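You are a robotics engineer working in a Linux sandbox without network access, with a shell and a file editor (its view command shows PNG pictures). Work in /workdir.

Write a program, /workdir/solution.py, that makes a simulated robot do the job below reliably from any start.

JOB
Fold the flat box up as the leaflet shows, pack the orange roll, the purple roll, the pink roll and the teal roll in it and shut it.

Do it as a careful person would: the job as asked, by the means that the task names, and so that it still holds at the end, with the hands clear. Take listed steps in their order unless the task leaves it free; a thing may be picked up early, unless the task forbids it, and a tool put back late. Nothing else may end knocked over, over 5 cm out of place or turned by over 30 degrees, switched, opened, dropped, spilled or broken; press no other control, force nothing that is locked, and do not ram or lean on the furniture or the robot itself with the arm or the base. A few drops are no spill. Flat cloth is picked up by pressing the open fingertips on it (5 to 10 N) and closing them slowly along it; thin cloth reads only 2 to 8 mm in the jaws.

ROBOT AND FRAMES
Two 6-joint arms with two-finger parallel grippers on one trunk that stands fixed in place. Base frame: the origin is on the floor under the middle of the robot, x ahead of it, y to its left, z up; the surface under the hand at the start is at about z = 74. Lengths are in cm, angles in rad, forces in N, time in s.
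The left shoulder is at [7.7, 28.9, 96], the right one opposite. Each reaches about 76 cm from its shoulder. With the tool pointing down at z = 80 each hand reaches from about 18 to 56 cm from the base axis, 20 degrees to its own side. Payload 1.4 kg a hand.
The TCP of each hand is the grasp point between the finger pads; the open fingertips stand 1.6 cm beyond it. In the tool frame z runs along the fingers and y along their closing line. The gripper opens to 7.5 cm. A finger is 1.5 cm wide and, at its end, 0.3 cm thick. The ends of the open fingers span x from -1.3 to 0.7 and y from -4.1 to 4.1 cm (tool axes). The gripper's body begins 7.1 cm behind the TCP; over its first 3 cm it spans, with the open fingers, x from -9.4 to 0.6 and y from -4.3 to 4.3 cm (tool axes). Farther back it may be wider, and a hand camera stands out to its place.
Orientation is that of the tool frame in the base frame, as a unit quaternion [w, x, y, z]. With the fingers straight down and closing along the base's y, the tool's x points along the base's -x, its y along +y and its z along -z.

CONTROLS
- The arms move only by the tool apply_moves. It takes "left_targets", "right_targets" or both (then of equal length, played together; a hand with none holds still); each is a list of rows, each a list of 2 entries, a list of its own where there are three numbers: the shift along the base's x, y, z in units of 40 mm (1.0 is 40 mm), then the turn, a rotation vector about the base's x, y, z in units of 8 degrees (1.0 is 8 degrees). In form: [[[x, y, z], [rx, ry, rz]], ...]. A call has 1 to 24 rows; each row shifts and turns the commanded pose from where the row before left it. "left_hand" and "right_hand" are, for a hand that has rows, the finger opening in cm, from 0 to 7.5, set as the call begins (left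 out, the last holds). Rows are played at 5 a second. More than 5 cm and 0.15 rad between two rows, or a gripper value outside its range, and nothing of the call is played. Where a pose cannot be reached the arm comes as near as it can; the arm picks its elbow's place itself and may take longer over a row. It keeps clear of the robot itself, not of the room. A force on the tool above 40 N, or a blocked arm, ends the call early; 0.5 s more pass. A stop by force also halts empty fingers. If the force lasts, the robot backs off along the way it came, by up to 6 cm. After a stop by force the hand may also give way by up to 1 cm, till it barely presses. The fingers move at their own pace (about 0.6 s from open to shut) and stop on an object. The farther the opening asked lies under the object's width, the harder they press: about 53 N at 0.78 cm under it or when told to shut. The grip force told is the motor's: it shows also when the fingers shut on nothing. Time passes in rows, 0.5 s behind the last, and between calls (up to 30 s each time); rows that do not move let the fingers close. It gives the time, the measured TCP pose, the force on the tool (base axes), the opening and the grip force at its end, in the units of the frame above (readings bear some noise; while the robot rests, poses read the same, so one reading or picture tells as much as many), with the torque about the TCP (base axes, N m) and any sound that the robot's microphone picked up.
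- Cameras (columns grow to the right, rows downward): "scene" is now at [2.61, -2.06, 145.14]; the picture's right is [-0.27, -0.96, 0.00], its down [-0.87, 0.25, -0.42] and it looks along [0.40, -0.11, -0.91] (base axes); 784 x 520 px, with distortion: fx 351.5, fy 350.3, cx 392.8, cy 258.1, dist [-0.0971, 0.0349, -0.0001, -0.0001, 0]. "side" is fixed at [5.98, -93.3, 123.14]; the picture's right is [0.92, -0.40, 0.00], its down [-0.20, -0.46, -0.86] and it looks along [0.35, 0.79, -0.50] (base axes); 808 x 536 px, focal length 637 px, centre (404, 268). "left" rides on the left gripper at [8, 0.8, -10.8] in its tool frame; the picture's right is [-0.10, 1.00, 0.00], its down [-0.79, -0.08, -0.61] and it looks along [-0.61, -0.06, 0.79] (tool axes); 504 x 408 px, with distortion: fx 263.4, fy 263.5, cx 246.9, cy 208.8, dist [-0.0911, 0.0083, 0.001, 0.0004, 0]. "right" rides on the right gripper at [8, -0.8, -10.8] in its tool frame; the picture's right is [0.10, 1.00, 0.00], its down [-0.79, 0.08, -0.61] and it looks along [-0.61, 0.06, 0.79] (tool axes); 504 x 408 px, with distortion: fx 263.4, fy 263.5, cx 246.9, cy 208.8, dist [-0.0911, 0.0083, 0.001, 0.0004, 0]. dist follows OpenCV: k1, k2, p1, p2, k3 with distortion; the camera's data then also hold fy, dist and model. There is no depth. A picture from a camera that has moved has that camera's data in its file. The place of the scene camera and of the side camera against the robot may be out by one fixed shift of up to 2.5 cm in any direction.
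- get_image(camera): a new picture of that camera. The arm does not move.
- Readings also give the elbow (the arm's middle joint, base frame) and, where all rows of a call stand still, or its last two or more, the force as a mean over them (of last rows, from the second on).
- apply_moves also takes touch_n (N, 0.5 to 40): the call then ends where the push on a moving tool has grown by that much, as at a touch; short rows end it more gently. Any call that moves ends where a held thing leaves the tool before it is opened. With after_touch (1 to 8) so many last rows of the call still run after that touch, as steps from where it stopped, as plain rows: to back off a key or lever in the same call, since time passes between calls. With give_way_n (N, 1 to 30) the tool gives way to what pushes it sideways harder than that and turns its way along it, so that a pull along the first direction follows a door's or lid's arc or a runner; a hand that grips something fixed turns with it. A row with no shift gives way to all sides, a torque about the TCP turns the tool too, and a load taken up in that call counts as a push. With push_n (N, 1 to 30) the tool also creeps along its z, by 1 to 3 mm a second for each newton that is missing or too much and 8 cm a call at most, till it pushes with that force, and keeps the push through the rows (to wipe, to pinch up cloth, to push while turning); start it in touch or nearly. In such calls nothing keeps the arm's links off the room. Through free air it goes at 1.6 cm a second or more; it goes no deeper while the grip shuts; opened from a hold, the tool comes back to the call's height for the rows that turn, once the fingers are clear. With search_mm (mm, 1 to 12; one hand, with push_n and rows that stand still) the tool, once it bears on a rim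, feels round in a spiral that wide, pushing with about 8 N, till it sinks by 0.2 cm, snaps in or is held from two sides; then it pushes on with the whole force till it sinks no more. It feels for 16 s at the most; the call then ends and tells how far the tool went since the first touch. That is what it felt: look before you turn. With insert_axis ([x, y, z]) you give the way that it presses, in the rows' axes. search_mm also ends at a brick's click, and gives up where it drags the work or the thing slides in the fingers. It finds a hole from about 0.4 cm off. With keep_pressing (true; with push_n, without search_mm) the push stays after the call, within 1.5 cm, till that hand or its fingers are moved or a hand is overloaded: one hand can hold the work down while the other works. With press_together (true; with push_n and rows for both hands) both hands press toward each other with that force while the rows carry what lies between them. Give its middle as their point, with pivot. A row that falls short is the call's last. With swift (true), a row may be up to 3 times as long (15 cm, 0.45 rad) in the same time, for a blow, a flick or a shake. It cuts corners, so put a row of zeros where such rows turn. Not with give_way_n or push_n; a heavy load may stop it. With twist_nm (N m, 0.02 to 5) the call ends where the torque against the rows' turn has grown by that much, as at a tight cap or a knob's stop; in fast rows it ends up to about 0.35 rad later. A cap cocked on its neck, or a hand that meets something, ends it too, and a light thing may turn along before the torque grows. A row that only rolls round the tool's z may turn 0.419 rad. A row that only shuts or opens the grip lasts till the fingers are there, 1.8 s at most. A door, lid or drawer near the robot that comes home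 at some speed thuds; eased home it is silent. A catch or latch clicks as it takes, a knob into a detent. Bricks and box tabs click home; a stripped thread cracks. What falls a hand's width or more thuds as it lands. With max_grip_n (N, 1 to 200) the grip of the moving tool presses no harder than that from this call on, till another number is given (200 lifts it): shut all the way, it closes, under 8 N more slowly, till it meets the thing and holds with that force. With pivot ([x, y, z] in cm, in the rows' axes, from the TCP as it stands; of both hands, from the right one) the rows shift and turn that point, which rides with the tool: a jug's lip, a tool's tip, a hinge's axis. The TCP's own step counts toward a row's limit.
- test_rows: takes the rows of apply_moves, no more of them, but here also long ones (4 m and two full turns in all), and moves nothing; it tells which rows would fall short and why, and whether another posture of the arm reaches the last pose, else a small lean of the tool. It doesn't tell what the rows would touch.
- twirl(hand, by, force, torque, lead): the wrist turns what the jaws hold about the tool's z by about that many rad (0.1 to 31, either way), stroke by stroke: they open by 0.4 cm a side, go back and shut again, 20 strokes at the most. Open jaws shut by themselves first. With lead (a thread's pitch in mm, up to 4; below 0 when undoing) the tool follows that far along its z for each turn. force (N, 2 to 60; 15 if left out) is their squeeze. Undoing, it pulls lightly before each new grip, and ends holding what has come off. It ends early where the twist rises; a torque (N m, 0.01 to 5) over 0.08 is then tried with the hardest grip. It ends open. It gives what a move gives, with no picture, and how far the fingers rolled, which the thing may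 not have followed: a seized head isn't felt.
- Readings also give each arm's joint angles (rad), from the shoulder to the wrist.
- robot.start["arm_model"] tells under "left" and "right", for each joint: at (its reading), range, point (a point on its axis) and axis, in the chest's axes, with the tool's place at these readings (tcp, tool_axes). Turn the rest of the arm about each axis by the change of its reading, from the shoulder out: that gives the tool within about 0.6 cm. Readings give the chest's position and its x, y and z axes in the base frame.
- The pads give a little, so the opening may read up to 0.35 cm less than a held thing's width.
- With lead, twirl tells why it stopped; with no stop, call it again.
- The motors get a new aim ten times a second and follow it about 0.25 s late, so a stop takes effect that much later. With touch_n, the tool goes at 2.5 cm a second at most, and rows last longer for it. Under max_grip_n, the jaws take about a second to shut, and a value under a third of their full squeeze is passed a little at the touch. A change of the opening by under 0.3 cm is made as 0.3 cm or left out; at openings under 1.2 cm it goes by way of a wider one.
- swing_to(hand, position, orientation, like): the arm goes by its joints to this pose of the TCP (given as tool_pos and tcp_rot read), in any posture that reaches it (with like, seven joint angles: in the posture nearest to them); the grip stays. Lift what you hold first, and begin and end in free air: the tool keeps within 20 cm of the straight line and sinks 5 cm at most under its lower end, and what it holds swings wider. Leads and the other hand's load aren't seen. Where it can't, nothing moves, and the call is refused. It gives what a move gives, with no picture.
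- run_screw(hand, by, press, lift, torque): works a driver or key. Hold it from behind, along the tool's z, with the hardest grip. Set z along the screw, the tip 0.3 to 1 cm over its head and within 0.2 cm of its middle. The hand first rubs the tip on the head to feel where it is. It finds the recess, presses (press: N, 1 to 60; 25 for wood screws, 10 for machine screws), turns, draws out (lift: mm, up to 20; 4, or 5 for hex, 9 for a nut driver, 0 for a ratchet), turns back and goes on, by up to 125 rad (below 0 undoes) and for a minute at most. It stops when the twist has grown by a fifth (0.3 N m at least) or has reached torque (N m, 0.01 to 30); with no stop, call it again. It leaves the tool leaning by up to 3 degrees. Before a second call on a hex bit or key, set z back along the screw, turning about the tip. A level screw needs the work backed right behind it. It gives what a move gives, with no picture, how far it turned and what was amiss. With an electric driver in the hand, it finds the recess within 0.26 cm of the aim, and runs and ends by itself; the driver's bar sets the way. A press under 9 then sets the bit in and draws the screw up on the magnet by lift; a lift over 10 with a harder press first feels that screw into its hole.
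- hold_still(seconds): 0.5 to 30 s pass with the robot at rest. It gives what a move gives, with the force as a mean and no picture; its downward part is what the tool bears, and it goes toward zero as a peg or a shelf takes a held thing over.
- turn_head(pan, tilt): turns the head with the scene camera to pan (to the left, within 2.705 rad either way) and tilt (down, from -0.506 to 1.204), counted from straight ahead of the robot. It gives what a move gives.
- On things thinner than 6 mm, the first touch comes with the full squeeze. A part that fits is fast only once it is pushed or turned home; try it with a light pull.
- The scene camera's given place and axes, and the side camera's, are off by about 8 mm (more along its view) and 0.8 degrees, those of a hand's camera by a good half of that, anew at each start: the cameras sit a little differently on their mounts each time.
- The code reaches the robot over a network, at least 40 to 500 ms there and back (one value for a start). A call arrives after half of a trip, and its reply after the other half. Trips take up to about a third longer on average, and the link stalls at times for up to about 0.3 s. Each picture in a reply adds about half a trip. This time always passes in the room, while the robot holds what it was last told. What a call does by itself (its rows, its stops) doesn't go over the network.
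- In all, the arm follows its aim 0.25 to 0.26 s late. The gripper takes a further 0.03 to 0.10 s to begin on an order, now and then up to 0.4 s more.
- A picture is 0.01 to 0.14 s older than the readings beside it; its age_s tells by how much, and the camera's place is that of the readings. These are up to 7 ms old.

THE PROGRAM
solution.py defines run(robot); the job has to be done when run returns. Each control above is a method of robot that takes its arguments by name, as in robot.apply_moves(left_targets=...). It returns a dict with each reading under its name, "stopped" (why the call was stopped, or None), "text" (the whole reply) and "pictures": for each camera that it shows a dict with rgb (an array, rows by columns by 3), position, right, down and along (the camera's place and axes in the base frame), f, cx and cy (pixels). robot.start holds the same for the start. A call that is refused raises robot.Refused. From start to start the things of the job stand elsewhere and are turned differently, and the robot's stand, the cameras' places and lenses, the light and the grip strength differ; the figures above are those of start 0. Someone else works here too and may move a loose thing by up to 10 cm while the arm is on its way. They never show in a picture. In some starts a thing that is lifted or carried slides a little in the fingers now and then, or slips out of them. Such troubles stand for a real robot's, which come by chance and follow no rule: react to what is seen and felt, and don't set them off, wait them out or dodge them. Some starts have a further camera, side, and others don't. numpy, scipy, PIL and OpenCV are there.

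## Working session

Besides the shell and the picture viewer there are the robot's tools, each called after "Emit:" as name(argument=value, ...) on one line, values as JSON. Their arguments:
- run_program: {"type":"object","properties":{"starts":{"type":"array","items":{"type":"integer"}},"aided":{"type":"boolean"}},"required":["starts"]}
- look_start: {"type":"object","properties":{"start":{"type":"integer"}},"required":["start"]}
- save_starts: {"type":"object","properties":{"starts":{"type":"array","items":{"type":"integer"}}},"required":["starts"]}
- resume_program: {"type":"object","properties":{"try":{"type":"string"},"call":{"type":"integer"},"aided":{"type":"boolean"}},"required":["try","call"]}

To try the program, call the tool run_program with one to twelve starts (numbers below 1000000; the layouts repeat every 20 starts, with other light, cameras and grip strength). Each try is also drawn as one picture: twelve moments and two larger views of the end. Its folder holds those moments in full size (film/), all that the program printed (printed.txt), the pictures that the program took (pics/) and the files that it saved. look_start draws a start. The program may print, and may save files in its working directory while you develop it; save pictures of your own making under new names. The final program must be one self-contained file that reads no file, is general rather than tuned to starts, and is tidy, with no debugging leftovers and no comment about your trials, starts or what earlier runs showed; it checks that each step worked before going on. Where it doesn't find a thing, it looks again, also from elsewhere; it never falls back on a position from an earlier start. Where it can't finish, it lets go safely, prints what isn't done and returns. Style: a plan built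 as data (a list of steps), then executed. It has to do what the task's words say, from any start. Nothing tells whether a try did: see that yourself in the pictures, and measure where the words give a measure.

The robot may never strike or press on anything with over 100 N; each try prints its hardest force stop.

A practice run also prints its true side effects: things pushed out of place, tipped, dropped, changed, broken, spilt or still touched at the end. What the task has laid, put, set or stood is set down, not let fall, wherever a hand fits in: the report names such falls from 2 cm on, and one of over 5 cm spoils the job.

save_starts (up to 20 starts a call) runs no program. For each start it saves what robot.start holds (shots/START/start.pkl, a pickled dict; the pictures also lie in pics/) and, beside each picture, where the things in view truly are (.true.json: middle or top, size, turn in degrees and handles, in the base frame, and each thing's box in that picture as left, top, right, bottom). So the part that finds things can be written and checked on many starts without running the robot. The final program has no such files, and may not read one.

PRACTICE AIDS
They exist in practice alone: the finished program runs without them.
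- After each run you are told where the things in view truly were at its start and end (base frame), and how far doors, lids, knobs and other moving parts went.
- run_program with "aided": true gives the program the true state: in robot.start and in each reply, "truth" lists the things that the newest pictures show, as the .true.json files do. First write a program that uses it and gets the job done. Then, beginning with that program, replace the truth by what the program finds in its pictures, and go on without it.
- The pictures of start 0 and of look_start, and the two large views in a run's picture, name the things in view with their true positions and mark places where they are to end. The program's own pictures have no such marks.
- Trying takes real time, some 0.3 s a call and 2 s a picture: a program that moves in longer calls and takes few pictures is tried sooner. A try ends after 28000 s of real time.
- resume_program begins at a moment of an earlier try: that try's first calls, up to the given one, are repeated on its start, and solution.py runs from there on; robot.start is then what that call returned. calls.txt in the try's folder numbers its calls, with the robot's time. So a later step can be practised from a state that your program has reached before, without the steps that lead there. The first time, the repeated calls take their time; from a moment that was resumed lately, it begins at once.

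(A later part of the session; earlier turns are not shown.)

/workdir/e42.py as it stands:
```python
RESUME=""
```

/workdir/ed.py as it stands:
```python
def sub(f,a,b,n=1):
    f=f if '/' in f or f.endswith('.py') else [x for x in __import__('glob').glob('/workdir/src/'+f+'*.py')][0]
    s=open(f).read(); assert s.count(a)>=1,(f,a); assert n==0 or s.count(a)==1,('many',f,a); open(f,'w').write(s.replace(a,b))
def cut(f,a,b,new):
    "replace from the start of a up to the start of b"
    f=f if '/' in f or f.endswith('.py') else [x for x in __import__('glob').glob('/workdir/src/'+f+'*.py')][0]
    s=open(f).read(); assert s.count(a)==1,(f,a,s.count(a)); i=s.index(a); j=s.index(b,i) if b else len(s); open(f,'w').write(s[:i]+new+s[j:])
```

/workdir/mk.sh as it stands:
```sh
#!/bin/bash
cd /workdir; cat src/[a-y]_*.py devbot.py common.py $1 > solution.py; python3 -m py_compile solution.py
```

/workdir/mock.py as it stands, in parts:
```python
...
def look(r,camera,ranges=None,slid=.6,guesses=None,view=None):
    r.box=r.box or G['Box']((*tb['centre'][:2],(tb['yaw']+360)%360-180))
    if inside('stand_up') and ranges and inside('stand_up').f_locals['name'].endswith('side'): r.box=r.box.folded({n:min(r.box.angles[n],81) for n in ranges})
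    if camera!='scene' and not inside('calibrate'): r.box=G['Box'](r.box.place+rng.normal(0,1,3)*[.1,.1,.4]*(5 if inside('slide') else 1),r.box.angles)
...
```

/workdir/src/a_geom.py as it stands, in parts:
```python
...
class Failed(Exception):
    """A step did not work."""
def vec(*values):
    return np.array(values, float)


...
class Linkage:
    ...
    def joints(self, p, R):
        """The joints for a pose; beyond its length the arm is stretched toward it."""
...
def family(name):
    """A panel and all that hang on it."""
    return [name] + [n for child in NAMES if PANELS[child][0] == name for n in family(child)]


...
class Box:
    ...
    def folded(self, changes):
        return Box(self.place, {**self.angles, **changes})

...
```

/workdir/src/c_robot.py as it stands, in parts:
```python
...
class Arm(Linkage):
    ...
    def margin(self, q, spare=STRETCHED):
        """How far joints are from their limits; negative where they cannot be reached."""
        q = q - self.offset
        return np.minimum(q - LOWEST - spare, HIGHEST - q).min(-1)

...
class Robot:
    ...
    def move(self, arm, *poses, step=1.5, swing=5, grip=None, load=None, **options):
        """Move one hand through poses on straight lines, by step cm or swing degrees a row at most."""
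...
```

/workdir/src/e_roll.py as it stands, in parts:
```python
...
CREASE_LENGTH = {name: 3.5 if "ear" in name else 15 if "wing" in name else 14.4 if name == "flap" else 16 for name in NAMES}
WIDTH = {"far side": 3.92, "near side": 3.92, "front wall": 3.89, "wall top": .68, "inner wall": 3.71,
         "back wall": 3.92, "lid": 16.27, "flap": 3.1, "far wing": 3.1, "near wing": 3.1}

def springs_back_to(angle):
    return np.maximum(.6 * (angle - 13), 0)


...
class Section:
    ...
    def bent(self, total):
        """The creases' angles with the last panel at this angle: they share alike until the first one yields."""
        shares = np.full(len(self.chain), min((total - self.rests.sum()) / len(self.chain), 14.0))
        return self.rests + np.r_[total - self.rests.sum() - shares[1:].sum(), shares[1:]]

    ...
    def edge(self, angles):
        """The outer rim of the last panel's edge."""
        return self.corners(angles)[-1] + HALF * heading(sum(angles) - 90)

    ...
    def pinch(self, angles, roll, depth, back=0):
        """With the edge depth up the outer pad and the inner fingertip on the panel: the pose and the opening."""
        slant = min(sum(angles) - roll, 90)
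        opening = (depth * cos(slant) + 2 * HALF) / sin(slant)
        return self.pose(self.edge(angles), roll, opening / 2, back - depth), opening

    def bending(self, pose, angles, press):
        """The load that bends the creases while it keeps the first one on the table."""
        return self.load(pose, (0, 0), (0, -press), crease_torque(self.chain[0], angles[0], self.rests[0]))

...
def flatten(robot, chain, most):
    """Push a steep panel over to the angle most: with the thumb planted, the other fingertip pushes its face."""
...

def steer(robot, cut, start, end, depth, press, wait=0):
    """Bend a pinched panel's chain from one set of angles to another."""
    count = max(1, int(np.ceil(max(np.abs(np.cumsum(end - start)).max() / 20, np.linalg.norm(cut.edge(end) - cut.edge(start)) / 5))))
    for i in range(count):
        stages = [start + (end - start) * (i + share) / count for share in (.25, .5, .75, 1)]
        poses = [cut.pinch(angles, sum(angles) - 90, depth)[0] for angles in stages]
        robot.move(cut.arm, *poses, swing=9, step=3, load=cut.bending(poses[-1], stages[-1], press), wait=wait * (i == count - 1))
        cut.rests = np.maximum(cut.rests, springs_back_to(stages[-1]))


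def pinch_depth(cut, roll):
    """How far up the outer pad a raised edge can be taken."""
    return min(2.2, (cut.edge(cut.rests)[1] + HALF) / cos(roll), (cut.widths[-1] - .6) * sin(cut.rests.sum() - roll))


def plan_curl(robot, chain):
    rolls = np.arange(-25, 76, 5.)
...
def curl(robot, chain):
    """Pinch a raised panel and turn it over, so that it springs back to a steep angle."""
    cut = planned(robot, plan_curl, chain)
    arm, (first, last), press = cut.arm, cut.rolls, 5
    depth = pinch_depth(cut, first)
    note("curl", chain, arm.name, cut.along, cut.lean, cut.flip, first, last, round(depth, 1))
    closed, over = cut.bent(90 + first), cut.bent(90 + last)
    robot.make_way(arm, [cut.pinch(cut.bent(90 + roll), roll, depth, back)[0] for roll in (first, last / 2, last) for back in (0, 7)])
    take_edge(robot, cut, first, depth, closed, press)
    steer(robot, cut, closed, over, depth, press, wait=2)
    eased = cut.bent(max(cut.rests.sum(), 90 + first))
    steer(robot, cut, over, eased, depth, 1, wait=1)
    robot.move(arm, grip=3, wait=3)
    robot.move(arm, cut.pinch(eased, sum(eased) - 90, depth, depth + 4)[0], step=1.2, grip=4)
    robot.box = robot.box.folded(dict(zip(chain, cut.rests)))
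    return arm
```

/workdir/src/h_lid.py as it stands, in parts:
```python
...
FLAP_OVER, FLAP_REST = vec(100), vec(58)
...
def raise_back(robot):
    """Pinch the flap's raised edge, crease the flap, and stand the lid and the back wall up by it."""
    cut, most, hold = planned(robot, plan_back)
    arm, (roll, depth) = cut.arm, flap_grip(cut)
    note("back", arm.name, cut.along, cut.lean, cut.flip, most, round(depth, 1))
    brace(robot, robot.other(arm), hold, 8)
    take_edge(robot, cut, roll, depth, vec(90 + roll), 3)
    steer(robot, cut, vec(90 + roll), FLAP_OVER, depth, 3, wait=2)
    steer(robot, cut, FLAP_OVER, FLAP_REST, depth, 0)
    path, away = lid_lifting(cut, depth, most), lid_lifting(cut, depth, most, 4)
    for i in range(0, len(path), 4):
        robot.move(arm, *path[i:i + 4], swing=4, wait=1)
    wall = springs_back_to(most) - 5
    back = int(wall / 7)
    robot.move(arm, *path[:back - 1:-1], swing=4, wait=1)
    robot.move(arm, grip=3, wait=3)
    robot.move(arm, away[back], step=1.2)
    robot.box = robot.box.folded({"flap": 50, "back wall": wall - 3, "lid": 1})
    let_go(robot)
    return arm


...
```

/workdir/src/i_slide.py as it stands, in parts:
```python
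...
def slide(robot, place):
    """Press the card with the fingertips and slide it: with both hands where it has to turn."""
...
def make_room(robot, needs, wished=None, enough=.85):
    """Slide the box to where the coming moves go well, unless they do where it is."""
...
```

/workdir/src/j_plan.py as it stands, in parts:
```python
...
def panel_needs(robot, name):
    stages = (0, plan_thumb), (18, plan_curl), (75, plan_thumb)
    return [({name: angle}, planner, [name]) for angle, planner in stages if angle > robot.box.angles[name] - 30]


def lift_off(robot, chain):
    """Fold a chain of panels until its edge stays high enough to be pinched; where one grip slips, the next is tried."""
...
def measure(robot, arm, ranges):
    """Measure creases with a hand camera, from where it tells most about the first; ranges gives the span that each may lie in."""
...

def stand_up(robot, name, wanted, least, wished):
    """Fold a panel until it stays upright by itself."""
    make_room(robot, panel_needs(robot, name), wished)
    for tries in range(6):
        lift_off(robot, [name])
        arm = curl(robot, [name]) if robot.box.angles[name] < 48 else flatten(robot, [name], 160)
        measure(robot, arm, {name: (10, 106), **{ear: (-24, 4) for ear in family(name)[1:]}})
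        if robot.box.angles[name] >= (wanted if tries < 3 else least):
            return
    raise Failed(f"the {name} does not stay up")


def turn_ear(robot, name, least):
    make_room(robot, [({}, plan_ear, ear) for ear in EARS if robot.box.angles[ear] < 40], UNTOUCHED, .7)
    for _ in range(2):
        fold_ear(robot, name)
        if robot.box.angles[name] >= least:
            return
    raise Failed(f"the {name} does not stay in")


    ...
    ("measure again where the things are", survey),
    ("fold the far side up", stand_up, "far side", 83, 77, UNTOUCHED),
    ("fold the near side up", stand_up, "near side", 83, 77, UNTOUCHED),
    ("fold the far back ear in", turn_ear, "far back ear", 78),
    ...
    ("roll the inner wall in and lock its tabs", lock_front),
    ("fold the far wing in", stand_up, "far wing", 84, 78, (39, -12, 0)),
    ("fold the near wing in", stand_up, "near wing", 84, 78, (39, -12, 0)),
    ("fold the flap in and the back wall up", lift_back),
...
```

```bash
cd /workdir && cat > p1.py <<'EOF'
from ed import *
cut('e_roll','def steer(robot','def pinch_depth','''def steer(robot, cut, start, end, depth, press, wait=0):
    """Bend a pinched panel's chain from one set of angles toward another, as far as the arm reaches. Returns the angles reached."""
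    def pose(angles):
        return cut.pinch(angles, sum(angles) - 90, depth)[0]

    count = max(1, int(np.ceil(max(np.abs(np.cumsum(end - start)).max() / 20, np.linalg.norm(cut.edge(end) - cut.edge(start)) / 5))))
    stages = [angles for angles in np.linspace(start, end, 4 * count + 1)[1:] if cut.arm.margin(cut.arm.joints(*pose(angles)), 0) > 0]
    for i in range(0, len(stages), 4):
        start = stages[i:i + 4][-1]
        robot.move(cut.arm, *map(pose, stages[i:i + 4]), swing=9, step=3, load=cut.bending(pose(start), start, press),
                   wait=wait * (i + 4 >= len(stages)))
        cut.rests = np.maximum(cut.rests, springs_back_to(start))
    return start


''')
sub('e_roll','''    steer(robot, cut, closed, over, depth, press, wait=2)
    eased = cut.bent(max(cut.rests.sum(), 90 + first))
    steer(robot, cut, over, eased, depth, 1, wait=1)
''','''    over = steer(robot, cut, closed, over, depth, press, wait=2)
    eased = steer(robot, cut, over, cut.bent(max(cut.rests.sum(), 90 + first)), depth, 1, wait=1)
''')
sub('h_lid','''    steer(robot, cut, vec(90 + roll), FLAP_OVER, depth, 3, wait=2)
    steer(robot, cut, FLAP_OVER, FLAP_REST, depth, 0)
''','''    over = steer(robot, cut, vec(90 + roll), FLAP_OVER, depth, 3, wait=2)
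    steer(robot, cut, over, FLAP_REST, depth, 0)
''')
cut('j_plan','def stand_up(robot','def turn_ear','''def stand_up(robot, name, wished):
    """Fold a panel until it stays upright by itself; with each push a little less will do."""
    make_room(robot, panel_needs(robot, name), wished)
    for enough in (84, 83, 80, 78, 77, 76):
        lift_off(robot, [name])
        arm = curl(robot, [name]) if robot.box.angles[name] < 48 else flatten(robot, [name], 160)
        measure(robot, arm, {name: (10, 106), **{ear: (-24, 4) for ear in family(name)[1:]}})
        robot.box = robot.box.folded({name: robot.box.angles[name] + 2})      # the rim's shadow makes it read low
        if robot.box.angles[name] >= enough + 2:
            return
    raise Failed(f"the {name} does not stay up")


''')
sub('j_plan','''        robot.box = robot.box.folded({name: robot.box.angles[name] + 2})      # the rim's shadow makes it read low
        if robot.box.angles[name] >= enough + 2:''','''        if robot.box.angles[name] >= enough:''')
sub('j_plan','"far side", 83, 77','"far side"')
sub('j_plan','"near side", 83, 77','"near side"')
sub('j_plan','"far wing", 84, 78','"far wing"')
sub('j_plan','"near wing", 84, 78','"near wing"')
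EOF
python3 p1.py && ./mk.sh e42.py && export OMP_NUM_THREADS=1 OPENBLAS_NUM_THREADS=1 && sed -i "s/min(r.box.angles\[n\],81)/min(r.box.angles[n],82)/" mock.py && (time (python3 mock.py 8 2>&1 | tail -10 &  python3 mock.py 12 2>&1 | tail; wait)); for i in 8 12; do grep -E "^(==|room|FAILED|Trace)" /tmp/mock$i/notes.txt | cut -c1-120 | tail -22; done
```

```text
all done
all done
== 3 measure again where the things are call 16
== 4 fold the far side up call 20
room ['plan_thumb', 'plan_curl', 'plan_thumb'] 0.74 0.97 [ 39. -24.   0.]
== 5 fold the near side up call 136
== 6 fold the far back ear in call 221
== 7 fold the far front ear in call 246
== 8 fold the near front ear in call 273
== 9 fold the near back ear in call 301
== 10 fold the front wall up call 315
room ['plan_thumb'] 0 1 [ 39. -26.  -5.]
room ['plan_raise', 'plan_roll'] 0 0.66 [ 36. -24. -35.]
== 11 roll the inner wall in and lock its tabs call 419
== 12 fold the far wing in call 477
room ['plan_thumb', 'plan_curl', 'plan_thumb'] 0 1.0 [ 39. -16.   0.]
== 13 fold the near wing in call 544
== 14 fold the flap in and the back wall up call 610
== 15 pack the orange roll call 661
== 16 pack the purple roll call 675
== 17 pack the pink roll call 686
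== 18 pack the teal roll call 699
== 19 see that all rolls lie at their places call 714
== 20 shut the lid call 714
== 3 measure again where the things are call 15
== 4 fold the far side up call 19
== 5 fold the near side up call 108
== 6 fold the far back ear in call 196
room ['plan_ear', 'plan_ear', 'plan_ear', 'plan_ear'] 0.31 1 [ 39. -20.  -5.]
== 7 fold the far front ear in call 270
== 8 fold the near front ear in call 298
== 9 fold the near back ear in call 327
== 10 fold the front wall up call 341
room ['plan_raise', 'plan_roll'] 0 0.84 [ 36. -20. -25.]
room ['plan_raise'] 0 1 [ 37.5 -20.  -25. ]
== 11 roll the inner wall in and lock its tabs call 432
== 12 fold the far wing in call 477
room ['plan_thumb', 'plan_curl', 'plan_thumb'] 0.78 0.97 [ 39. -14.   0.]
== 13 fold the near wing in call 569
== 14 fold the flap in and the back wall up call 634
== 15 pack the orange roll call 685
== 16 pack the purple roll call 701
== 17 pack the pink roll call 712
== 18 pack the teal roll call 725
== 19 see that all rolls lie at their places call 739
== 20 shut the lid call 739
real	2m22.378s
user	4m25.038s
sys	0m6.353s
```

Emit:
run_program(starts=[8,12,11,4,9,14,2,6], aided=true)

```text
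start 8: the program ran to its end; ended at 2007 s after 868 calls; force stops 0; side effects: none; picture: runs/109_start8/film.png
truly, at the start (base frame, cm): flat box middle [42.6, -22.8, 74.1], turned -175.0 degrees; orange roll middle [34.6, 7.6, 75.5], turned -133.0 degrees; flat box inside top [42.7, -22.9, 74.3], turned -175.0 degrees; purple roll middle [35.7, -0.9, 75.5], turned -98.0 degrees; pink roll middle [43.1, 8.7, 75.5], turned -63.0 degrees; teal roll middle [44.2, 0.1, 75.5], turned -28.0 degrees; flat box right side middle [32.6, -23.6, 74.1], turned to 0.0 degrees (shut 90.0, open 0.0); flat box right front ear middle [31.7, -12.8, 74.1], turned to 0.0 degrees (shut 90.0, open 0.0); door lever middle [8.9, 52.2, 102.1], turned to -0.0 degrees (shut 0.0, open 40.0); flat box right back ear middle [33.4, -34.1, 74.1], turned to 0.0 degrees (shut 90.0, open 0.0); flat box front wall middle [41.8, -12.2, 74.1], turned to -0.0 degrees (shut 90.0, open 0.0); flat box back wall middle [43.5, -33.3, 74.1], turned to -0.0 degrees (shut 90.0, open 0.0); flat box wall top middle [41.6, -9.9, 74.1], turned to 0.0 degrees (shut 90.0, open 0.0); flat box inner wall middle [41.4, -7.6, 74.1], turned to 0.0 degrees (shut 90.0, open 0.0); flat box left side middle [52.7, -21.9, 74.1], turned to 0.0 degrees (shut 90.0, open 0.0); flat box right lid wing middle [35.2, -44.4, 74.1], turned to 0.0 degrees (shut 90.0, open 0.0)
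truly, at the end (base frame, cm): flat box middle [39.3, -23.7, 74.2], turned 143.0 degrees; orange roll middle [34.6, 7.6, 75.5], turned -133.0 degrees; flat box inside top [39.2, -23.9, 74.3], turned 143.0 degrees; purple roll middle [37.7, 1.3, 75.5], turned -99.0 degrees; pink roll middle [43.2, 8.7, 75.5], turned -63.0 degrees; teal roll middle [44.2, 0.2, 75.5], turned -28.0 degrees; flat box lid flap middle [21.2, -48.1, 74.2], turned to 0.0 degrees (shut 90.0, open 0.0); door lever middle [8.9, 52.2, 102.1], turned to -0.0 degrees (shut 0.0, open 40.0); flat box left lid wing middle [34.2, -46.1, 74.2], turned to 0.1 degrees (shut 90.0, open 0.0); flat box lid middle [27.0, -40.4, 74.1], turned to 0.0 degrees (shut 90.0, open 0.0); flat box right lid wing middle [19.4, -35.1, 74.2], turned to 0.1 degrees (shut 90.0, open 0.0); flat box left back ear middle [39.6, -34.4, 76.6], turned to 88.0 degrees (shut 90.0, open 0.0); flat box back wall middle [33.0, -32.3, 74.1], turned to -0.0 degrees (shut 90.0, open 0.0); flat box right back ear middle [29.3, -26.7, 76.5], turned to 89.2 degrees (shut 90.0, open 0.0); flat box left side middle [46.3, -28.9, 76.0], turned to 74.1 degrees (shut 90.0, open 0.0); label roll tray middle [39.4, 3.9, 74.6], turned -83.0 degrees
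truly, parts that move: flat box right side turns from 90 (shut) to 0 (open) degrees: 0 at the start, 0 to 146.3 on the way, 79 at the end; flat box right front ear turns from 90 (shut) to 0 (open) degrees: 0 at the start, -22.1 to 162.2 on the way, 89.7 at the end; door lever turns from 0 (shut) to 40 (open) degrees: -0 at the start, -0 to -0 on the way, -0 at the end; flat box right back ear turns from 90 (shut) to 0 (open) degrees: 0 at the start, -22.4 to 163.2 on the way, 89.2 at the end; flat box front wall turns from 90 (shut) to 0 (open) degrees: -0 at the start, -2 to 97.8 on the way, 52.6 at the end; flat box back wall turns from 90 (shut) to 0 (open) degrees: -0 at the start, -0.9 to 1.5 on the way, -0 at the end; flat box wall top turns from 90 (shut) to 0 (open) degrees: 0 at the start, -0.1 to 99.1 on the way, 34.3 at the end; flat box inner wall turns from 90 (shut) to 0 (open) degrees: 0 at the start, -2.6 to 18 on the way, 2.3 at the end
Trying to fold the far side up: right hand out of reach, approached as far as the arm can: row 13 (row 13: joint 4 at its end (1 is at the shoulder); short by 0.3 cm and 0.105 rad)
Trying to roll the inner wall in and lock its tabs: the box is not seen where it should be
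Trying to roll the inner wall in and lock its tabs: the box is not seen where it should be
Trying to roll the inner wall in and lock its tabs: the box is not seen where it should be
Trying to roll the inner wall in and lock its tabs: the box is not seen where it should be
Trying to roll the inner wall in and lock its tabs: the box is not seen where it should be
Trying to roll the inner wall in and lock its tabs: the box is not seen where it should be
Trying to roll the inner wall in and lock its tabs: the box is not seen where it should be
Not done from step 11 roll the inner wall in and lock its tabs

start 12: the program ran to its end; ended at 2283 s after 1224 calls; force stops 0; side effects: none; picture: runs/109_start12/film.png
truly, at the start (base frame, cm): flat box middle [36.2, -30.8, 74.1], turned -175.0 degrees; orange roll middle [36.2, 13.1, 75.5], turned -144.0 degrees; flat box inside top [36.2, -30.9, 74.3], turned -175.0 degrees; purple roll middle [35.6, 4.5, 75.5], turned -109.0 degrees; pink roll middle [44.8, 12.5, 75.5], turned -74.0 degrees; teal roll middle [44.1, 3.9, 75.5], turned -39.0 degrees; flat box front wall middle [35.4, -20.2, 74.1], turned to -0.0 degrees (shut 90.0, open 0.0); flat box wall top middle [35.2, -17.9, 74.1], turned to 0.0 degrees (shut 90.0, open 0.0); flat box inner wall middle [35.0, -15.7, 74.1], turned to 0.0 degrees (shut 90.0, open 0.0); flat box left front ear middle [45.4, -19.2, 74.1], turned to 0.0 degrees (shut 90.0, open 0.0); flat box left side middle [46.3, -30.0, 74.1], turned to 0.0 degrees (shut 90.0, open 0.0); flat box right front ear middle [25.3, -20.9, 74.1], turned to 0.0 degrees (shut 90.0, open 0.0); flat box right side middle [26.1, -31.6, 74.1], turned to 0.0 degrees (shut 90.0,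 open 0.0); label roll tray middle [40.2, 8.5, 74.6], turned -94.0 degrees; flat box back wall middle [37.1, -41.4, 74.1], turned to -0.0 degrees (shut 90.0, open 0.0); flat box left back ear middle [47.1, -40.5, 74.1], turned to 0.0 degrees (shut 90.0, open 0.0)
truly, at the end (base frame, cm): flat box middle [38.6, -10.2, 74.1], turned 178.0 degrees; orange roll middle [35.7, -13.4, 75.4], turned -88.0 degrees; flat box inside top [38.6, -10.4, 74.3], turned 178.0 degrees; purple roll middle [41.9, -13.6, 75.4], turned -96.0 degrees; pink roll middle [35.7, -7.4, 75.4], turned -92.0 degrees; teal roll middle [41.3, -6.5, 75.4], turned 122.0 degrees; door lever middle [8.9, 57.2, 102.1], turned to -0.0 degrees (shut 0.0, open 40.0); label roll tray middle [40.1, 8.4, 74.6], turned -94.0 degrees; flat box wall top middle [38.9, -1.8, 78.1], turned to 90.3 degrees (shut 90.0, open 0.0)
truly, parts that move: flat box front wall turns from 90 (shut) to 0 (open) degrees: -0 at the start, -1.8 to 91.1 on the way, 89.2 at the end; flat box wall top turns from 90 (shut) to 0 (open) degrees: 0 at the start, 0 to 98.3 on the way, 90.3 at the end; flat box inner wall turns from 90 (shut) to 0 (open) degrees: 0 at the start, -0.7 to 109.6 on the way, 88.9 at the end; flat box left front ear turns from 90 (shut) to 0 (open) degrees: 0 at the start, -25.9 to 147.2 on the way, 89.5 at the end; flat box left side turns from 90 (shut) to 0 (open) degrees: 0 at the start, 0 to 147.6 on the way, 88.9 at the end; flat box right front ear turns from 90 (shut) to 0 (open) degrees: 0 at the start, -27.5 to 162.8 on the way, 89.5 at the end; flat box right side turns from 90 (shut) to 0 (open) degrees: 0 at the start, 0 to 148.4 on the way, 89.5 at the end; flat box back wall turns from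 90 (shut) to 0 (open) degrees: -0 at the start, -1.4 to 90.7 on the way, 86.9 at the end
Trying to fold the near side up: the fingers missed the near side
all done

start 11: the program ran to its end; ended at 1734 s after 841 calls; force stops 0; side effects: none; picture: runs/109_start11/film.png
truly, at the start (base frame, cm): flat box middle [40.1, -27.1, 74.1], turned -180.0 degrees; orange roll middle [41.1, 8.8, 75.5], turned -144.0 degrees; flat box inside top [40.1, -27.3, 74.3], turned -180.0 degrees; purple roll middle [40.4, 0.2, 75.5], turned -109.0 degrees; pink roll middle [49.6, 8.2, 75.5], turned -74.0 degrees; teal roll middle [49.0, -0.4, 75.5], turned -39.0 degrees; flat box right side middle [29.9, -27.1, 74.1], turned to 0.0 degrees (shut 90.0, open 0.0); flat box right front ear middle [30.0, -16.4, 74.1], turned to 0.0 degrees (shut 90.0, open 0.0); flat box front wall middle [40.1, -16.5, 74.1], turned to -0.0 degrees (shut 90.0, open 0.0); flat box wall top middle [40.1, -14.2, 74.1], turned to 0.0 degrees (shut 90.0, open 0.0); flat box inner wall middle [40.1, -11.9, 74.1], turned to 0.0 degrees (shut 90.0, open 0.0); label roll tray middle [45.0, 4.2, 74.6], turned -94.0 degrees; flat box right back ear middle [30.0, -37.6, 74.1], turned to 0.0 degrees (shut 90.0, open 0.0); flat box back wall middle [40.1, -37.7, 74.1], turned to -0.0 degrees (shut 90.0, open 0.0); flat box left side middle [50.2, -27.1, 74.1], turned to 0.0 degrees (shut 90.0, open 0.0); flat box left front ear middle [50.1, -16.3, 74.1], turned to 0.0 degrees (shut 90.0, open 0.0)
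truly, at the end (base frame, cm): flat box middle [33.4, -23.2, 74.2], turned 158.0 degrees; orange roll middle [41.1, 8.8, 75.5], turned -144.0 degrees; flat box inside top [33.3, -23.4, 74.3], turned 158.0 degrees; purple roll middle [40.4, 0.2, 75.5], turned -109.0 degrees; pink roll middle [49.6, 8.2, 75.5], turned -74.0 degrees; teal roll middle [49.0, -0.4, 75.5], turned -39.0 degrees; door lever middle [13.9, 52.2, 102.1], turned to -0.0 degrees (shut 0.0, open 40.0); flat box lid flap middle [22.1, -51.4, 74.2], turned to 0.1 degrees (shut 90.0, open 0.0); flat box lid middle [25.7, -42.5, 74.1], turned to 0.0 degrees (shut 90.0, open 0.0); flat box left lid wing middle [34.1, -46.1, 74.2], turned to 0.1 degrees (shut 90.0, open 0.0); flat box right lid wing middle [17.1, -39.3, 74.2], turned to 0.0 degrees (shut 90.0, open 0.0); flat box left back ear middle [36.2, -33.4, 76.5], turned to 87.4 degrees (shut 90.0, open 0.0); flat box back wall middle [29.4, -33.1, 74.2], turned to -0.0 degrees (shut 90.0, open 0.0); flat box right back ear middle [24.4, -28.7, 76.4], turned to 88.8 degrees (shut 90.0, open 0.0); flat box left side middle [41.4, -26.4, 76.1], turned to 76.6 degrees (shut 90.0, open 0.0); flat box right side middle [25.5, -20.1, 76.1], turned to 80.4 degrees (shut 90.0, open 0.0)
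truly, parts that move: flat box right side turns from 90 (shut) to 0 (open) degrees: 0 at the start, -0.1 to 145.9 on the way, 80.4 at the end; flat box right front ear turns from 90 (shut) to 0 (open) degrees: 0 at the start, -21.8 to 161.7 on the way, 87.7 at the end; flat box front wall turns from 90 (shut) to 0 (open) degrees: -0 at the start, -1.4 to 95.1 on the way, 35.2 at the end; flat box wall top turns from 90 (shut) to 0 (open) degrees: 0 at the start, -0.3 to 53.9 on the way, 17.8 at the end; flat box inner wall turns from 90 (shut) to 0 (open) degrees: 0 at the start, -0.9 to 15.3 on the way, 4.6 at the end; flat box right back ear turns from 90 (shut) to 0 (open) degrees: 0 at the start, -22.1 to 164.3 on the way, 88.8 at the end; flat box back wall turns from 90 (shut) to 0 (open) degrees: -0 at the start, -1.4 to 0.4 on the way, -0 at the end; flat box left side turns from 90 (shut) to 0 (open) degrees: 0 at the start, 0 to 140.8 on the way, 76.6 at the end
Trying to roll the inner wall in and lock its tabs: the box is not seen where it should be
Trying to roll the inner wall in and lock its tabs: the box is not seen where it should be
Trying to roll the inner wall in and lock its tabs: the fingers found nothing to stand on
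Trying to roll the inner wall in and lock its tabs: the box is not seen where it should be
Trying to roll the inner wall in and lock its tabs: the box is not seen where it should be
Trying to roll the inner wall in and lock its tabs: the box is not seen where it should be
Trying to roll the inner wall in and lock its tabs: the box is not seen where it should be
Not done from step 11 roll the inner wall in and lock its tabs

start 4: the program ran to its end; ended at 2737 s after 1368 calls; force stops 1, the hardest at 40 N; side effects: none; picture: runs/109_start4/film.png
truly, at the start (base frame, cm): flat box middle [32.6, -15.0, 74.1], turned -157.0 degrees; orange roll middle [31.0, 20.2, 75.5], turned -141.0 degrees; flat box inside top [32.6, -15.2, 74.3], turned -157.0 degrees; purple roll middle [30.8, 11.6, 75.5], turned -106.0 degrees; pink roll middle [39.6, 20.1, 75.5], turned -71.0 degrees; teal roll middle [39.4, 11.5, 75.5], turned -36.0 degrees; label roll tray middle [35.2, 15.8, 74.6], turned -91.0 degrees; flat box inner wall middle [26.6, -1.1, 74.1], turned to 0.0 degrees (shut 90.0, open 0.0); flat box front wall middle [28.4, -5.3, 74.1], turned to -0.0 degrees (shut 90.0, open 0.0); flat box wall top middle [27.5, -3.1, 74.1], turned to 0.0 degrees (shut 90.0, open 0.0); flat box right front ear middle [19.1, -9.1, 74.1], turned to 0.0 degrees (shut 90.0, open 0.0); flat box left front ear middle [37.7, -1.2, 74.1], turned to 0.0 degrees (shut 90.0, open 0.0); flat box right side middle [23.3, -19.0, 74.1], turned to 0.0 degrees (shut 90.0, open 0.0); flat box left side middle [41.9, -11.1, 74.1], turned to 0.0 degrees (shut 90.0, open 0.0); flat box back wall middle [36.7, -24.8, 74.1], turned to -0.0 degrees (shut 90.0, open 0.0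); flat box right back ear middle [27.4, -28.7, 74.1], turned to 0.0 degrees (shut 90.0, open 0.0)
truly, at the end (base frame, cm): flat box middle [40.2, -11.8, 74.1], turned 177.0 degrees; orange roll middle [36.1, -14.4, 75.4], turned -81.0 degrees; flat box inside top [40.2, -11.9, 74.3], turned 177.0 degrees; purple roll middle [42.9, -15.1, 75.4], turned -93.0 degrees; pink roll middle [37.1, -8.6, 75.4], turned -87.0 degrees; teal roll middle [43.3, -8.5, 75.4], turned 10.0 degrees; label roll tray middle [35.1, 16.4, 74.6], turned -91.0 degrees; door lever middle [3.9, 67.2, 102.1], turned to -0.0 degrees (shut 0.0, open 40.0)
truly, parts that move: flat box inner wall turns from 90 (shut) to 0 (open) degrees: 0 at the start, -0.2 to 108.9 on the way, 88 at the end; flat box front wall turns from 90 (shut) to 0 (open) degrees: -0 at the start, -1.5 to 91.6 on the way, 89.3 at the end; flat box wall top turns from 90 (shut) to 0 (open) degrees: 0 at the start, -0.1 to 95 on the way, 92.4 at the end; flat box right front ear turns from 90 (shut) to 0 (open) degrees: 0 at the start, -24.5 to 159.9 on the way, 89.5 at the end; flat box left front ear turns from 90 (shut) to 0 (open) degrees: 0 at the start, -23.8 to 151.2 on the way, 89.5 at the end; flat box right side turns from 90 (shut) to 0 (open) degrees: 0 at the start, 0 to 147.4 on the way, 89.5 at the end; flat box left side turns from 90 (shut) to 0 (open) degrees: 0 at the start, 0 to 146.8 on the way, 89 at the end; flat box back wall turns from 90 (shut) to 0 (open) degrees: -0 at the start, -1.3 to 90.7 on the way, 86.9 at the end
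Trying to fold the near wing in: the box is not seen where it should be
all done

start 9: the program ran to its end; ended at 2622 s after 1230 calls; force stops 0; side effects: none; picture: runs/109_start9/film.png
truly, at the start (base frame, cm): flat box middle [43.9, -13.4, 74.1], turned -170.0 degrees; orange roll middle [41.6, 24.7, 75.5], turned -147.0 degrees; flat box inside top [43.9, -13.5, 74.3], turned -170.0 degrees; purple roll middle [40.5, 16.2, 75.5], turned -112.0 degrees; pink roll middle [50.1, 23.7, 75.5], turned -77.0 degrees; teal roll middle [49.1, 15.1, 75.5], turned -42.0 degrees; flat box right front ear middle [32.1, -4.5, 74.1], turned to 0.0 degrees (shut 90.0, open 0.0); flat box right side middle [33.9, -15.1, 74.1], turned to 0.0 degrees (shut 90.0, open 0.0); flat box front wall middle [42.1, -2.9, 74.1], turned to -0.0 degrees (shut 90.0, open 0.0); flat box wall top middle [41.7, -0.6, 74.1], turned to 0.0 degrees (shut 90.0, open 0.0); flat box inner wall middle [41.3, 1.6, 74.1], turned to 0.0 degrees (shut 90.0, open 0.0); label roll tray middle [45.3, 19.9, 74.6], turned -97.0 degrees; flat box right back ear middle [35.7, -25.5, 74.1], turned to 0.0 degrees (shut 90.0, open 0.0); flat box left front ear middle [52.0, -1.1, 74.1], turned to 0.0 degrees (shut 90.0, open 0.0); flat box back wall middle [45.7, -23.8, 74.1], turned to -0.0 degrees (shut 90.0, open 0.0); flat box left side middle [53.9, -11.7, 74.1], turned to 0.0 degrees (shut 90.0, open 0.0)
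truly, at the end (base frame, cm): flat box middle [40.0, -10.4, 74.2], turned -176.0 degrees; orange roll middle [41.6, 24.7, 75.5], turned -147.0 degrees; flat box inside top [40.1, -10.6, 74.3], turned -176.0 degrees; purple roll middle [40.5, 16.2, 75.5], turned -112.0 degrees; pink roll middle [50.1, 23.7, 75.5], turned -77.0 degrees; teal roll middle [49.1, 15.1, 75.5], turned -42.0 degrees; label roll tray middle [45.3, 19.9, 74.6], turned -97.0 degrees; door lever middle [13.9, 67.2, 102.1], turned to -0.0 degrees (shut 0.0, open 40.0); flat box right lid wing middle [33.9, -31.9, 75.6], turned to 94.1 degrees (shut 90.0, open 0.0); flat box lid flap middle [42.1, -40.8, 74.2], turned to 0.2 degrees (shut 90.0, open 0.0); flat box lid middle [41.4, -31.1, 74.1], turned to 0.0 degrees (shut 90.0, open 0.0); flat box left lid wing middle [49.2, -30.9, 75.6], turned to 88.4 degrees (shut 90.0, open 0.0)
truly, parts that move: flat box right front ear turns from 90 (shut) to 0 (open) degrees: 0 at the start, -21.6 to 161.6 on the way, 89.5 at the end; flat box right side turns from 90 (shut) to 0 (open) degrees: 0 at the start, 0 to 146.4 on the way, 89.6 at the end; flat box front wall turns from 90 (shut) to 0 (open) degrees: -0 at the start, -2.2 to 91.3 on the way, 89.3 at the end; flat box wall top turns from 90 (shut) to 0 (open) degrees: 0 at the start, -0.1 to 109.4 on the way, 94 at the end; flat box inner wall turns from 90 (shut) to 0 (open) degrees: 0 at the start, -1.5 to 111.3 on the way, 85 at the end; flat box right back ear turns from 90 (shut) to 0 (open) degrees: 0 at the start, -21.8 to 165.2 on the way, 90.3 at the end; flat box left front ear turns from 90 (shut) to 0 (open) degrees: 0 at the start, -19.9 to 152.4 on the way, 89.5 at the end;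 flat box back wall turns from 90 (shut) to 0 (open) degrees: -0 at the start, -1 to 4.7 on the way, -0 at the end
Trying to fold the far side up: the fingers missed the far side
Trying to roll the inner wall in and lock its tabs: stopped in row 2 (right hand): the arm was blocked (hand on something outside); the commanded pose is now the measured one
Trying to fold the near wing in: the box is not seen where it should be
Trying to fold the near wing in: the box is not seen where it should be
Trying to fold the near wing in: the box is not seen where it should be
Trying to fold the near wing in: the box is not seen where it should be
Trying to fold the near wing in: the box is not seen where it should be
Trying to fold the near wing in: the box is not seen where it should be
Trying to fold the near wing in: the box is not seen where it should be
Not done from step 13 fold the near wing in

start 14: the program ran to its end; ended at 3037 s after 1266 calls; force stops 2, the hardest at 40 N; side effects: none; picture: runs/109_start14/film.png
truly, at the start (base frame, cm): flat box middle [35.2, -19.3, 74.1], turned 147.0 degrees; orange roll middle [31.4, 14.2, 75.5], turned -146.0 degrees; flat box inside top [35.1, -19.4, 74.3], turned 147.0 degrees; purple roll middle [30.5, 5.6, 75.5], turned -111.0 degrees; pink roll middle [40.0, 13.2, 75.5], turned -76.0 degrees; teal roll middle [39.0, 4.7, 75.5], turned -41.0 degrees; label roll tray middle [35.2, 9.4, 74.6], turned -96.0 degrees; flat box right front ear middle [32.5, -4.8, 74.1], turned to 0.0 degrees (shut 90.0, open 0.0); flat box right side middle [26.7, -13.8, 74.1], turned to 0.0 degrees (shut 90.0, open 0.0); flat box front wall middle [40.9, -10.3, 74.1], turned to -0.0 degrees (shut 90.0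, open 0.0); flat box inner wall middle [43.4, -6.5, 74.1], turned to 0.0 degrees (shut 90.0, open 0.0); flat box right back ear middle [21.0, -22.7, 74.1], turned to 0.0 degrees (shut 90.0, open 0.0); flat box wall top middle [42.2, -8.4, 74.1], turned to 0.0 degrees (shut 90.0, open 0.0); flat box back wall middle [29.5, -28.2, 74.1], turned to -0.0 degrees (shut 90.0, open 0.0); flat box left side middle [43.7, -24.7, 74.1], turned to 0.0 degrees (shut 90.0, open 0.0); flat box left front ear middle [49.5, -15.7, 74.1], turned to 0.0 degrees (shut 90.0, open 0.0)
truly, at the end (base frame, cm): flat box middle [39.4, -13.1, 74.1], turned -180.0 degrees; orange roll middle [36.1, -16.1, 75.4], turned -100.0 degrees; flat box inside top [39.4, -13.3, 74.3], turned -180.0 degrees; purple roll middle [42.3, -15.7, 75.4], turned -93.0 degrees; pink roll middle [35.7, -9.2, 75.4], turned -89.0 degrees; teal roll middle [41.7, -8.8, 75.4], turned 56.0 degrees; door lever middle [3.9, 57.2, 102.1], turned to -0.0 degrees (shut 0.0, open 40.0); label roll tray middle [35.0, 9.9, 74.6], turned -97.0 degrees; flat box right lid wing middle [31.7, -19.7, 84.6], turned to 86.9 degrees (shut 90.0, open 0.0); flat box lid middle [39.5, -21.2, 84.9], turned to 57.2 degrees (shut 90.0, open 0.0); flat box lid flap middle [39.4, -17.2, 93.6], turned to 23.8 degrees (shut 90.0, open 0.0); flat box right back ear middle [33.5, -21.6, 76.1], turned to 87.6 degrees (shut 90.0, open 0.0); flat box back wall middle [39.5, -22.9, 75.7], turned to 53.7 degrees (shut 90.0, open 0.0)
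truly, parts that move: flat box right front ear turns from 90 (shut) to 0 (open) degrees: 0 at the start, -20.8 to 164.5 on the way, 89.5 at the end; flat box right side turns from 90 (shut) to 0 (open) degrees: 0 at the start, 0 to 146 on the way, 89 at the end; flat box front wall turns from 90 (shut) to 0 (open) degrees: -0 at the start, -4 to 91.2 on the way, 89.2 at the end; flat box inner wall turns from 90 (shut) to 0 (open) degrees: 0 at the start, -0.9 to 110.1 on the way, 88.5 at the end; flat box right back ear turns from 90 (shut) to 0 (open) degrees: 0 at the start, -21.1 to 163.2 on the way, 87.6 at the end; flat box wall top turns from 90 (shut) to 0 (open) degrees: 0 at the start, -0.1 to 97.7 on the way, 90.4 at the end; flat box back wall turns from 90 (shut) to 0 (open) degrees: -0 at the start, -0.7 to 90.7 on the way, 53.7 at the end; flat box left side turns from 90 (shut) to 0 (open) degrees: 0 at the start, 0 to 151 on the way, 89.2 at the end
Trying to fold the near side up: the box is not seen where it should be
Trying to roll the inner wall in and lock its tabs: the box is not seen where it should be
Trying to shut the lid: the lid springs open
all done

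start 2: the program ran to its end; ended at 3391 s after 1698 calls; force stops 1, the hardest at 40 N; side effects: none; picture: runs/109_start2/film.png
truly, at the start (base frame, cm): flat box middle [27.7, -13.9, 74.1], turned -166.0 degrees; orange roll middle [31.6, 19.7, 75.5], turned -144.0 degrees; flat box inside top [27.8, -14.1, 74.3], turned -166.0 degrees; purple roll middle [30.9, 11.2, 75.5], turned -109.0 degrees; pink roll middle [40.2, 19.1, 75.5], turned -74.0 degrees; teal roll middle [39.5, 10.5, 75.5], turned -39.0 degrees; flat box left side middle [37.5, -11.5, 74.1], turned to 0.0 degrees (shut 90.0, open 0.0); label roll tray middle [35.5, 15.1, 74.6], turned -94.0 degrees; flat box left back ear middle [40.1, -21.7, 74.1], turned to 0.0 degrees (shut 90.0, open 0.0); flat box back wall middle [30.3, -24.2, 74.1], turned to -0.0 degrees (shut 90.0, open 0.0); flat box left front ear middle [34.9, -1.1, 74.1], turned to 0.0 degrees (shut 90.0, open 0.0); flat box left lid wing middle [41.7, -32.1, 74.1], turned to 0.0 degrees (shut 90.0, open 0.0); flat box front wall middle [25.1, -3.6, 74.1], turned to -0.0 degrees (shut 90.0, open 0.0); flat box lid middle [32.8, -34.0, 74.1], turned to 0.0 degrees (shut 90.0, open 0.0); flat box right side middle [17.9, -16.4, 74.1], turned to 0.0 degrees (shut 90.0, open 0.0); flat box right back ear middle [20.5, -26.6, 74.1], turned to 0.0 degrees (shut 90.0, open 0.0)
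truly, at the end (base frame, cm): flat box middle [42.0, -9.0, 74.1], turned 169.0 degrees; orange roll middle [38.0, -11.4, 75.4], turned -99.0 degrees; flat box inside top [42.0, -9.2, 74.3], turned 169.0 degrees; purple roll middle [45.2, -12.9, 75.4], turned 73.0 degrees; pink roll middle [39.2, -4.4, 75.4], turned -103.0 degrees; teal roll middle [45.4, -6.9, 75.4], turned 21.0 degrees; label roll tray middle [35.5, 14.9, 74.6], turned -95.0 degrees; flat box right front ear middle [37.9, 0.2, 76.1], turned to 89.5 degrees (shut 90.0, open 0.0); flat box wall top middle [43.6, -0.8, 78.0], turned to 94.2 degrees (shut 90.0, open 0.0)
truly, parts that move: flat box left side turns from 90 (shut) to 0 (open) degrees: 0 at the start, 0 to 145.8 on the way, 89.6 at the end; flat box left back ear turns from 90 (shut) to 0 (open) degrees: 0 at the start, -22.4 to 161.6 on the way, 89.2 at the end; flat box back wall turns from 90 (shut) to 0 (open) degrees: -0 at the start, -3.2 to 90.7 on the way, 86.9 at the end; flat box left front ear turns from 90 (shut) to 0 (open) degrees: 0 at the start, -22 to 151.8 on the way, 89.5 at the end; flat box left lid wing turns from 90 (shut) to 0 (open) degrees: 0 at the start, 0 to 160.7 on the way, 87.9 at the end; flat box front wall turns from 90 (shut) to 0 (open) degrees: -0 at the start, -2.1 to 91 on the way, 89.3 at the end; flat box lid turns from 90 (shut) to 0 (open) degrees: 0 at the start, -2.1 to 95.1 on the way, 95.1 at the end; flat box right side turns from 90 (shut) to 0 (open) degrees: 0 at the start, 0 to 147.1 on the way, 89.6 at the end
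Trying to roll the inner wall in and lock its tabs: stopped in row 2 (right hand): the arm was blocked (hand on something outside); the commanded pose is now the measured one
Trying to roll the inner wall in and lock its tabs: the tabs do not go into their slots
Trying to roll the inner wall in and lock its tabs: right hand out of reach, approached as far as the arm can: row 5 (row 5: joint 4 at its end (1 is at the shoulder); short by 0.7 cm and 0.0 rad)
Trying to roll the inner wall in and lock its tabs: stopped in row 2 (right hand): the arm was blocked (hand on something outside); the commanded pose is now the measured one
all done

start 6: the program ran to its end; ended at 3329 s after 1646 calls; force stops 1, the hardest at 40 N; side effects: none; picture: runs/109_start6/film.png
truly, at the start (base frame, cm): flat box middle [32.9, -22.8, 74.1], turned -164.0 degrees; orange roll middle [31.2, 13.1, 75.5], turned -143.0 degrees; flat box inside top [33.0, -23.0, 74.3], turned -164.0 degrees; purple roll middle [30.8, 4.5, 75.5], turned -108.0 degrees; pink roll middle [39.8, 12.7, 75.5], turned -73.0 degrees; teal roll middle [39.4, 4.1, 75.5], turned -38.0 degrees; label roll tray middle [35.3, 8.6, 74.6], turned -93.0 degrees; flat box front wall middle [29.9, -12.6, 74.1], turned to -0.0 degrees (shut 90.0, open 0.0); flat box wall top middle [29.3, -10.4, 74.1], turned to 0.0 degrees (shut 90.0, open 0.0); flat box inner wall middle [28.7, -8.3, 74.1], turned to 0.0 degrees (shut 90.0, open 0.0); flat box right front ear middle [20.2, -15.4, 74.1], turned to 0.0 degrees (shut 90.0, open 0.0); flat box left front ear middle [39.6, -9.7, 74.1], turned to 0.0 degrees (shut 90.0, open 0.0); flat box right side middle [23.2, -25.7, 74.1], turned to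 0.0 degrees (shut 90.0, open 0.0); flat box left side middle [42.6, -20.0, 74.1], turned to 0.0 degrees (shut 90.0, open 0.0); flat box back wall middle [35.9, -33.0, 74.1], turned to -0.0 degrees (shut 90.0, open 0.0); flat box right back ear middle [26.2, -35.8, 74.1], turned to 0.0 degrees (shut 90.0, open 0.0)
truly, at the end (base frame, cm): flat box middle [46.1, -15.0, 74.2], turned 176.0 degrees; orange roll middle [31.2, 13.1, 75.5], turned -143.0 degrees; flat box inside top [46.1, -15.2, 74.3], turned 176.0 degrees; purple roll middle [30.8, 4.5, 75.5], turned -108.0 degrees; pink roll middle [39.8, 12.7, 75.5], turned -73.0 degrees; teal roll middle [39.4, 4.1, 75.5], turned -38.0 degrees; flat box right lid wing middle [37.0, -35.4, 75.6], turned to 96.8 degrees (shut 90.0, open 0.0); flat box lid flap middle [43.8, -45.3, 74.2], turned to 1.2 degrees (shut 90.0, open 0.0); label roll tray middle [35.3, 8.6, 74.6], turned -93.0 degrees; flat box lid middle [44.6, -35.7, 74.1], turned to 0.0 degrees (shut 90.0, open 0.0); flat box left lid wing middle [52.2, -36.5, 75.6], turned to 91.5 degrees (shut 90.0, open 0.0); flat box right back ear middle [39.5, -22.9, 76.1], turned to 89.4 degrees (shut 90.0, open 0.0)
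truly, parts that move: flat box front wall turns from 90 (shut) to 0 (open) degrees: -0 at the start, -1.8 to 92.6 on the way, 89.2 at the end; flat box wall top turns from 90 (shut) to 0 (open) degrees: 0 at the start, -0.1 to 97.3 on the way, 90.1 at the end; flat box inner wall turns from 90 (shut) to 0 (open) degrees: 0 at the start, -1 to 107.9 on the way, 88.9 at the end; flat box right front ear turns from 90 (shut) to 0 (open) degrees: 0 at the start, -28.4 to 162.2 on the way, 89.5 at the end; flat box left front ear turns from 90 (shut) to 0 (open) degrees: 0 at the start, -22 to 141.2 on the way, 89.5 at the end; flat box right side turns from 90 (shut) to 0 (open) degrees: 0 at the start, 0 to 148.8 on the way, 88.9 at the end; flat box left side turns from 90 (shut) to 0 (open) degrees: 0 at the start, 0 to 146.1 on the way, 88.9 at the end; flat box back wall turns from 90 (shut) to 0 (open) degrees: -0 at the start, -1.7 to 1.8 on the way, -0 at the end
Trying to fold the near wing in: the near wing does not stay up
Trying to fold the near wing in: the box is not seen where it should be
Trying to fold the near wing in: the box is not seen where it should be
Trying to fold the near wing in: the box is not seen where it should be
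Trying to fold the near wing in: the box is not seen where it should be
Trying to fold the near wing in: the box is not seen where it should be
Trying to fold the near wing in: the near wing does not stay up
Not done from step 13 fold the near wing in
```

```bash
cd /workdir; cat > dg.sh <<'EOF'
#!/bin/bash
# digest: dg.sh RUN_startN from_step to_step
sed -n "/^== $2 /,/^== $3 /p" /workdir/runs/$1/notes.txt | grep -v -E "^(thumb|KEY|TEXT)" | sed -E 's/^(FOLD [^|]*)\|.*/\1/; s/^FOLD ([a-z]+) [0-9>]+ est ([0-9]+) rest ([-0-9 ]+) (S[0-9]+) /F\2,\3,\4/; s/^curl .*(right|left)/curl/; s/^room \[[^]]*\]/room/; s/^slide.*/slide/; s/stopped in row//; s/; the comm.*//; s/ +/ /g; s/^(== [0-9]+) .* call/\1 call/; s/the box is not seen.*/UNSEEN/' | cut -c1-${W:-130} | tr '\n' ';' | sed 's/==/\n==/g'; echo
EOF
chmod +x dg.sh; for s in 8 11; do echo "--- $s"; ./dg.sh 109_start$s 6 12; done
```

```text
--- 8

== 6 call 443;ear far back ear right [ 10.32 -11.95 0. ] [-0.82 0.57 0. ] 1 [ 1.13 162.13];brace left [-6. 15.5 0.3] [ 0. 0. -1.];473 done 95s cpu 12 fbe88/89 B42,-24,-6 d1.3,0.5,-1.5;
== 7 call 473;ear far front ear right [10.32 12.35 0. ] [-1. 0. 0.] -1 [ -1.22 152.78];brace left [-6. 15.5 0.3] [ 0.4 -0.6 -0.7];505 done 87s cpu 9 ffe83/84 B42,-24,-6 d1.5,0.5,0.2;
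== 8 call 505;ear near front ear right [-10.32 12.35 0. ] [0.98 0.21 0. ] -1 [ -4.05 163.95];brace left [ 6. 15.5 0.3] [ 0. -0.7 -0.7];534 done 72s cpu 6 nfe90/91 B41,-24,-7 d1.2,0.4,-1.1;
== 9 call 534;ear near back ear right [-10.32 -11.95 0. ] [0.98 0.21 0. ] 1 [ -3. 165.];551 done 48s cpu 2 nbe90/91 B41,-24,-7 d1.6,0.7,0.5;
== 10 call 551;F5,6 -1,S13;F8,11 -1,S8;F10,14 -1,S10;F12,17 -1,S6;F14,18 -0,S18;F16,20 -1,S8;room 0 0.67 [ 37.5 -24. -40. ];slide;slide;raise left -3 -30 1 30 1.3;brace right [ 3. -2. 0.3] [-0. 0.6 -0.8];779 done 479s cpu 52 fw27/23 wt49/53 iw4/1 B40,-24,-38 d1.4,1.4,0.2;
== 11 call 779;roll left -1.5 -30 1;STOP 794 3 (left hand): the held thing left the tool;FAILED UNSEEN;816 failed fs74/89 ns79/89 ffe83/89 fw56/89 wt34/89 iw2/89 B39,-24,-37 d0.7,1.3,2.0;FAILED UNSEEN;825 failed fw53/89 B39,-24,-37 d1.2,0.7,0.4;FAILED UNSEEN;833 failed B39,-24,-37 d1.2,0.6,0.4;FAILED UNSEEN;841 failed B39,-24,-37 d1.2,0.6,0.4;FAILED UNSEEN;849 failed B39,-24,-37 d1.2,0.6,0.4;FAILED UNSEEN;857 failed B39,-24,-37 d1.2,0.6,0.4;FAILED UNSEEN;865 failed B39,-24,-37 d1.2,0.7,0.4;865 done 403s cpu 153 B39,-24,-37 d1.2,0.7,0.4;
--- 11

== 6 call 423;ear far back ear right [ 10.32 -11.95 0. ] [-0.82 0.57 0. ] 1 [ 8.13 162.13];brace left [-6. 15.5 0.3] [ 0.4 -0.2 -0.9];454 done 84s cpu 9 fbe88/89 B43,-24,-8 d1.6,1.4,2.2;
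== 7 call 454;ear far front ear right [10.32 12.35 0. ] [-1. 0. 0.] -1 [ 5.78 152.78];brace left [-6. 15.5 0.3] [ 0.7 -0.3 -0.7];STOP 465 1 (left hand): the arm was blocked;482 done 73s cpu 9 ffe83/84 B43,-24,-8 d1.6,1.2,2.3;
== 8 call 482;ear near front ear right [-10.32 12.35 0. ] [0.98 0.21 0. ] -1 [ -4.05 163.95];brace left [ 6. 15.5 0.3] [ 0.1 -0.7 -0.7];508 done 71s cpu 6 nfe88/91 B42,-24,-9 d1.1,1.4,1.0;
== 9 call 508;ear near back ear right [-10.32 -11.95 0. ] [0.98 0.21 0. ] 1 [ -3. 165.];523 done 46s cpu 2 nbe89/91 B42,-24,-9 d1.7,1.5,2.7;
== 10 call 523;F6,6 -1,S13;F12,16 -1,S8;F14,23 1,S10;room 0 0.67 [ 31.5 -24. -30. ];slide;slide;slide;raise left 3 -30 1 15 1.2;brace right [0. 0. 0.3] [ 0. 0.5 -0.9];713 done 393s cpu 60 fw38/23 wt23/44 iw6/1 B34,-23,-24 d1.6,1.7,3.3;
== 11 call 713;roll left 0 -30 1;brace right [-0. -4. 0.3] [ 0.3 0.5 -0.8];FAILED UNSEEN;771 failed fs77/89 ns80/89 ffe83/89 fw60/89 wt25/89 iw7/89 B33,-24,-22 d0.7,1.0,5.0;FAILED UNSEEN;779 failed fw54/89 B33,-25,-22 d1.1,0.9,2.1;FAILED the fingers found nothing to stand on;803 failed fw20/89 wt18/89 B33,-24,-22 d0.5,-2.9,1.5;FAILED UNSEEN;814 failed fw35/89 iw5/89 B33,-23,-22 d1.1,0.9,1.6;FAILED UNSEEN;822 failed B33,-23,-22 d1.2,0.9,1.7;FAILED UNSEEN;830 failed B33,-23,-22 d1.2,1.1,1.6;FAILED UNSEEN;838 failed B33,-23,-22 d1.2,1.1,1.6;838 done 468s cpu 149 B33,-23,-22 d1.2,1.1,1.6;
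```

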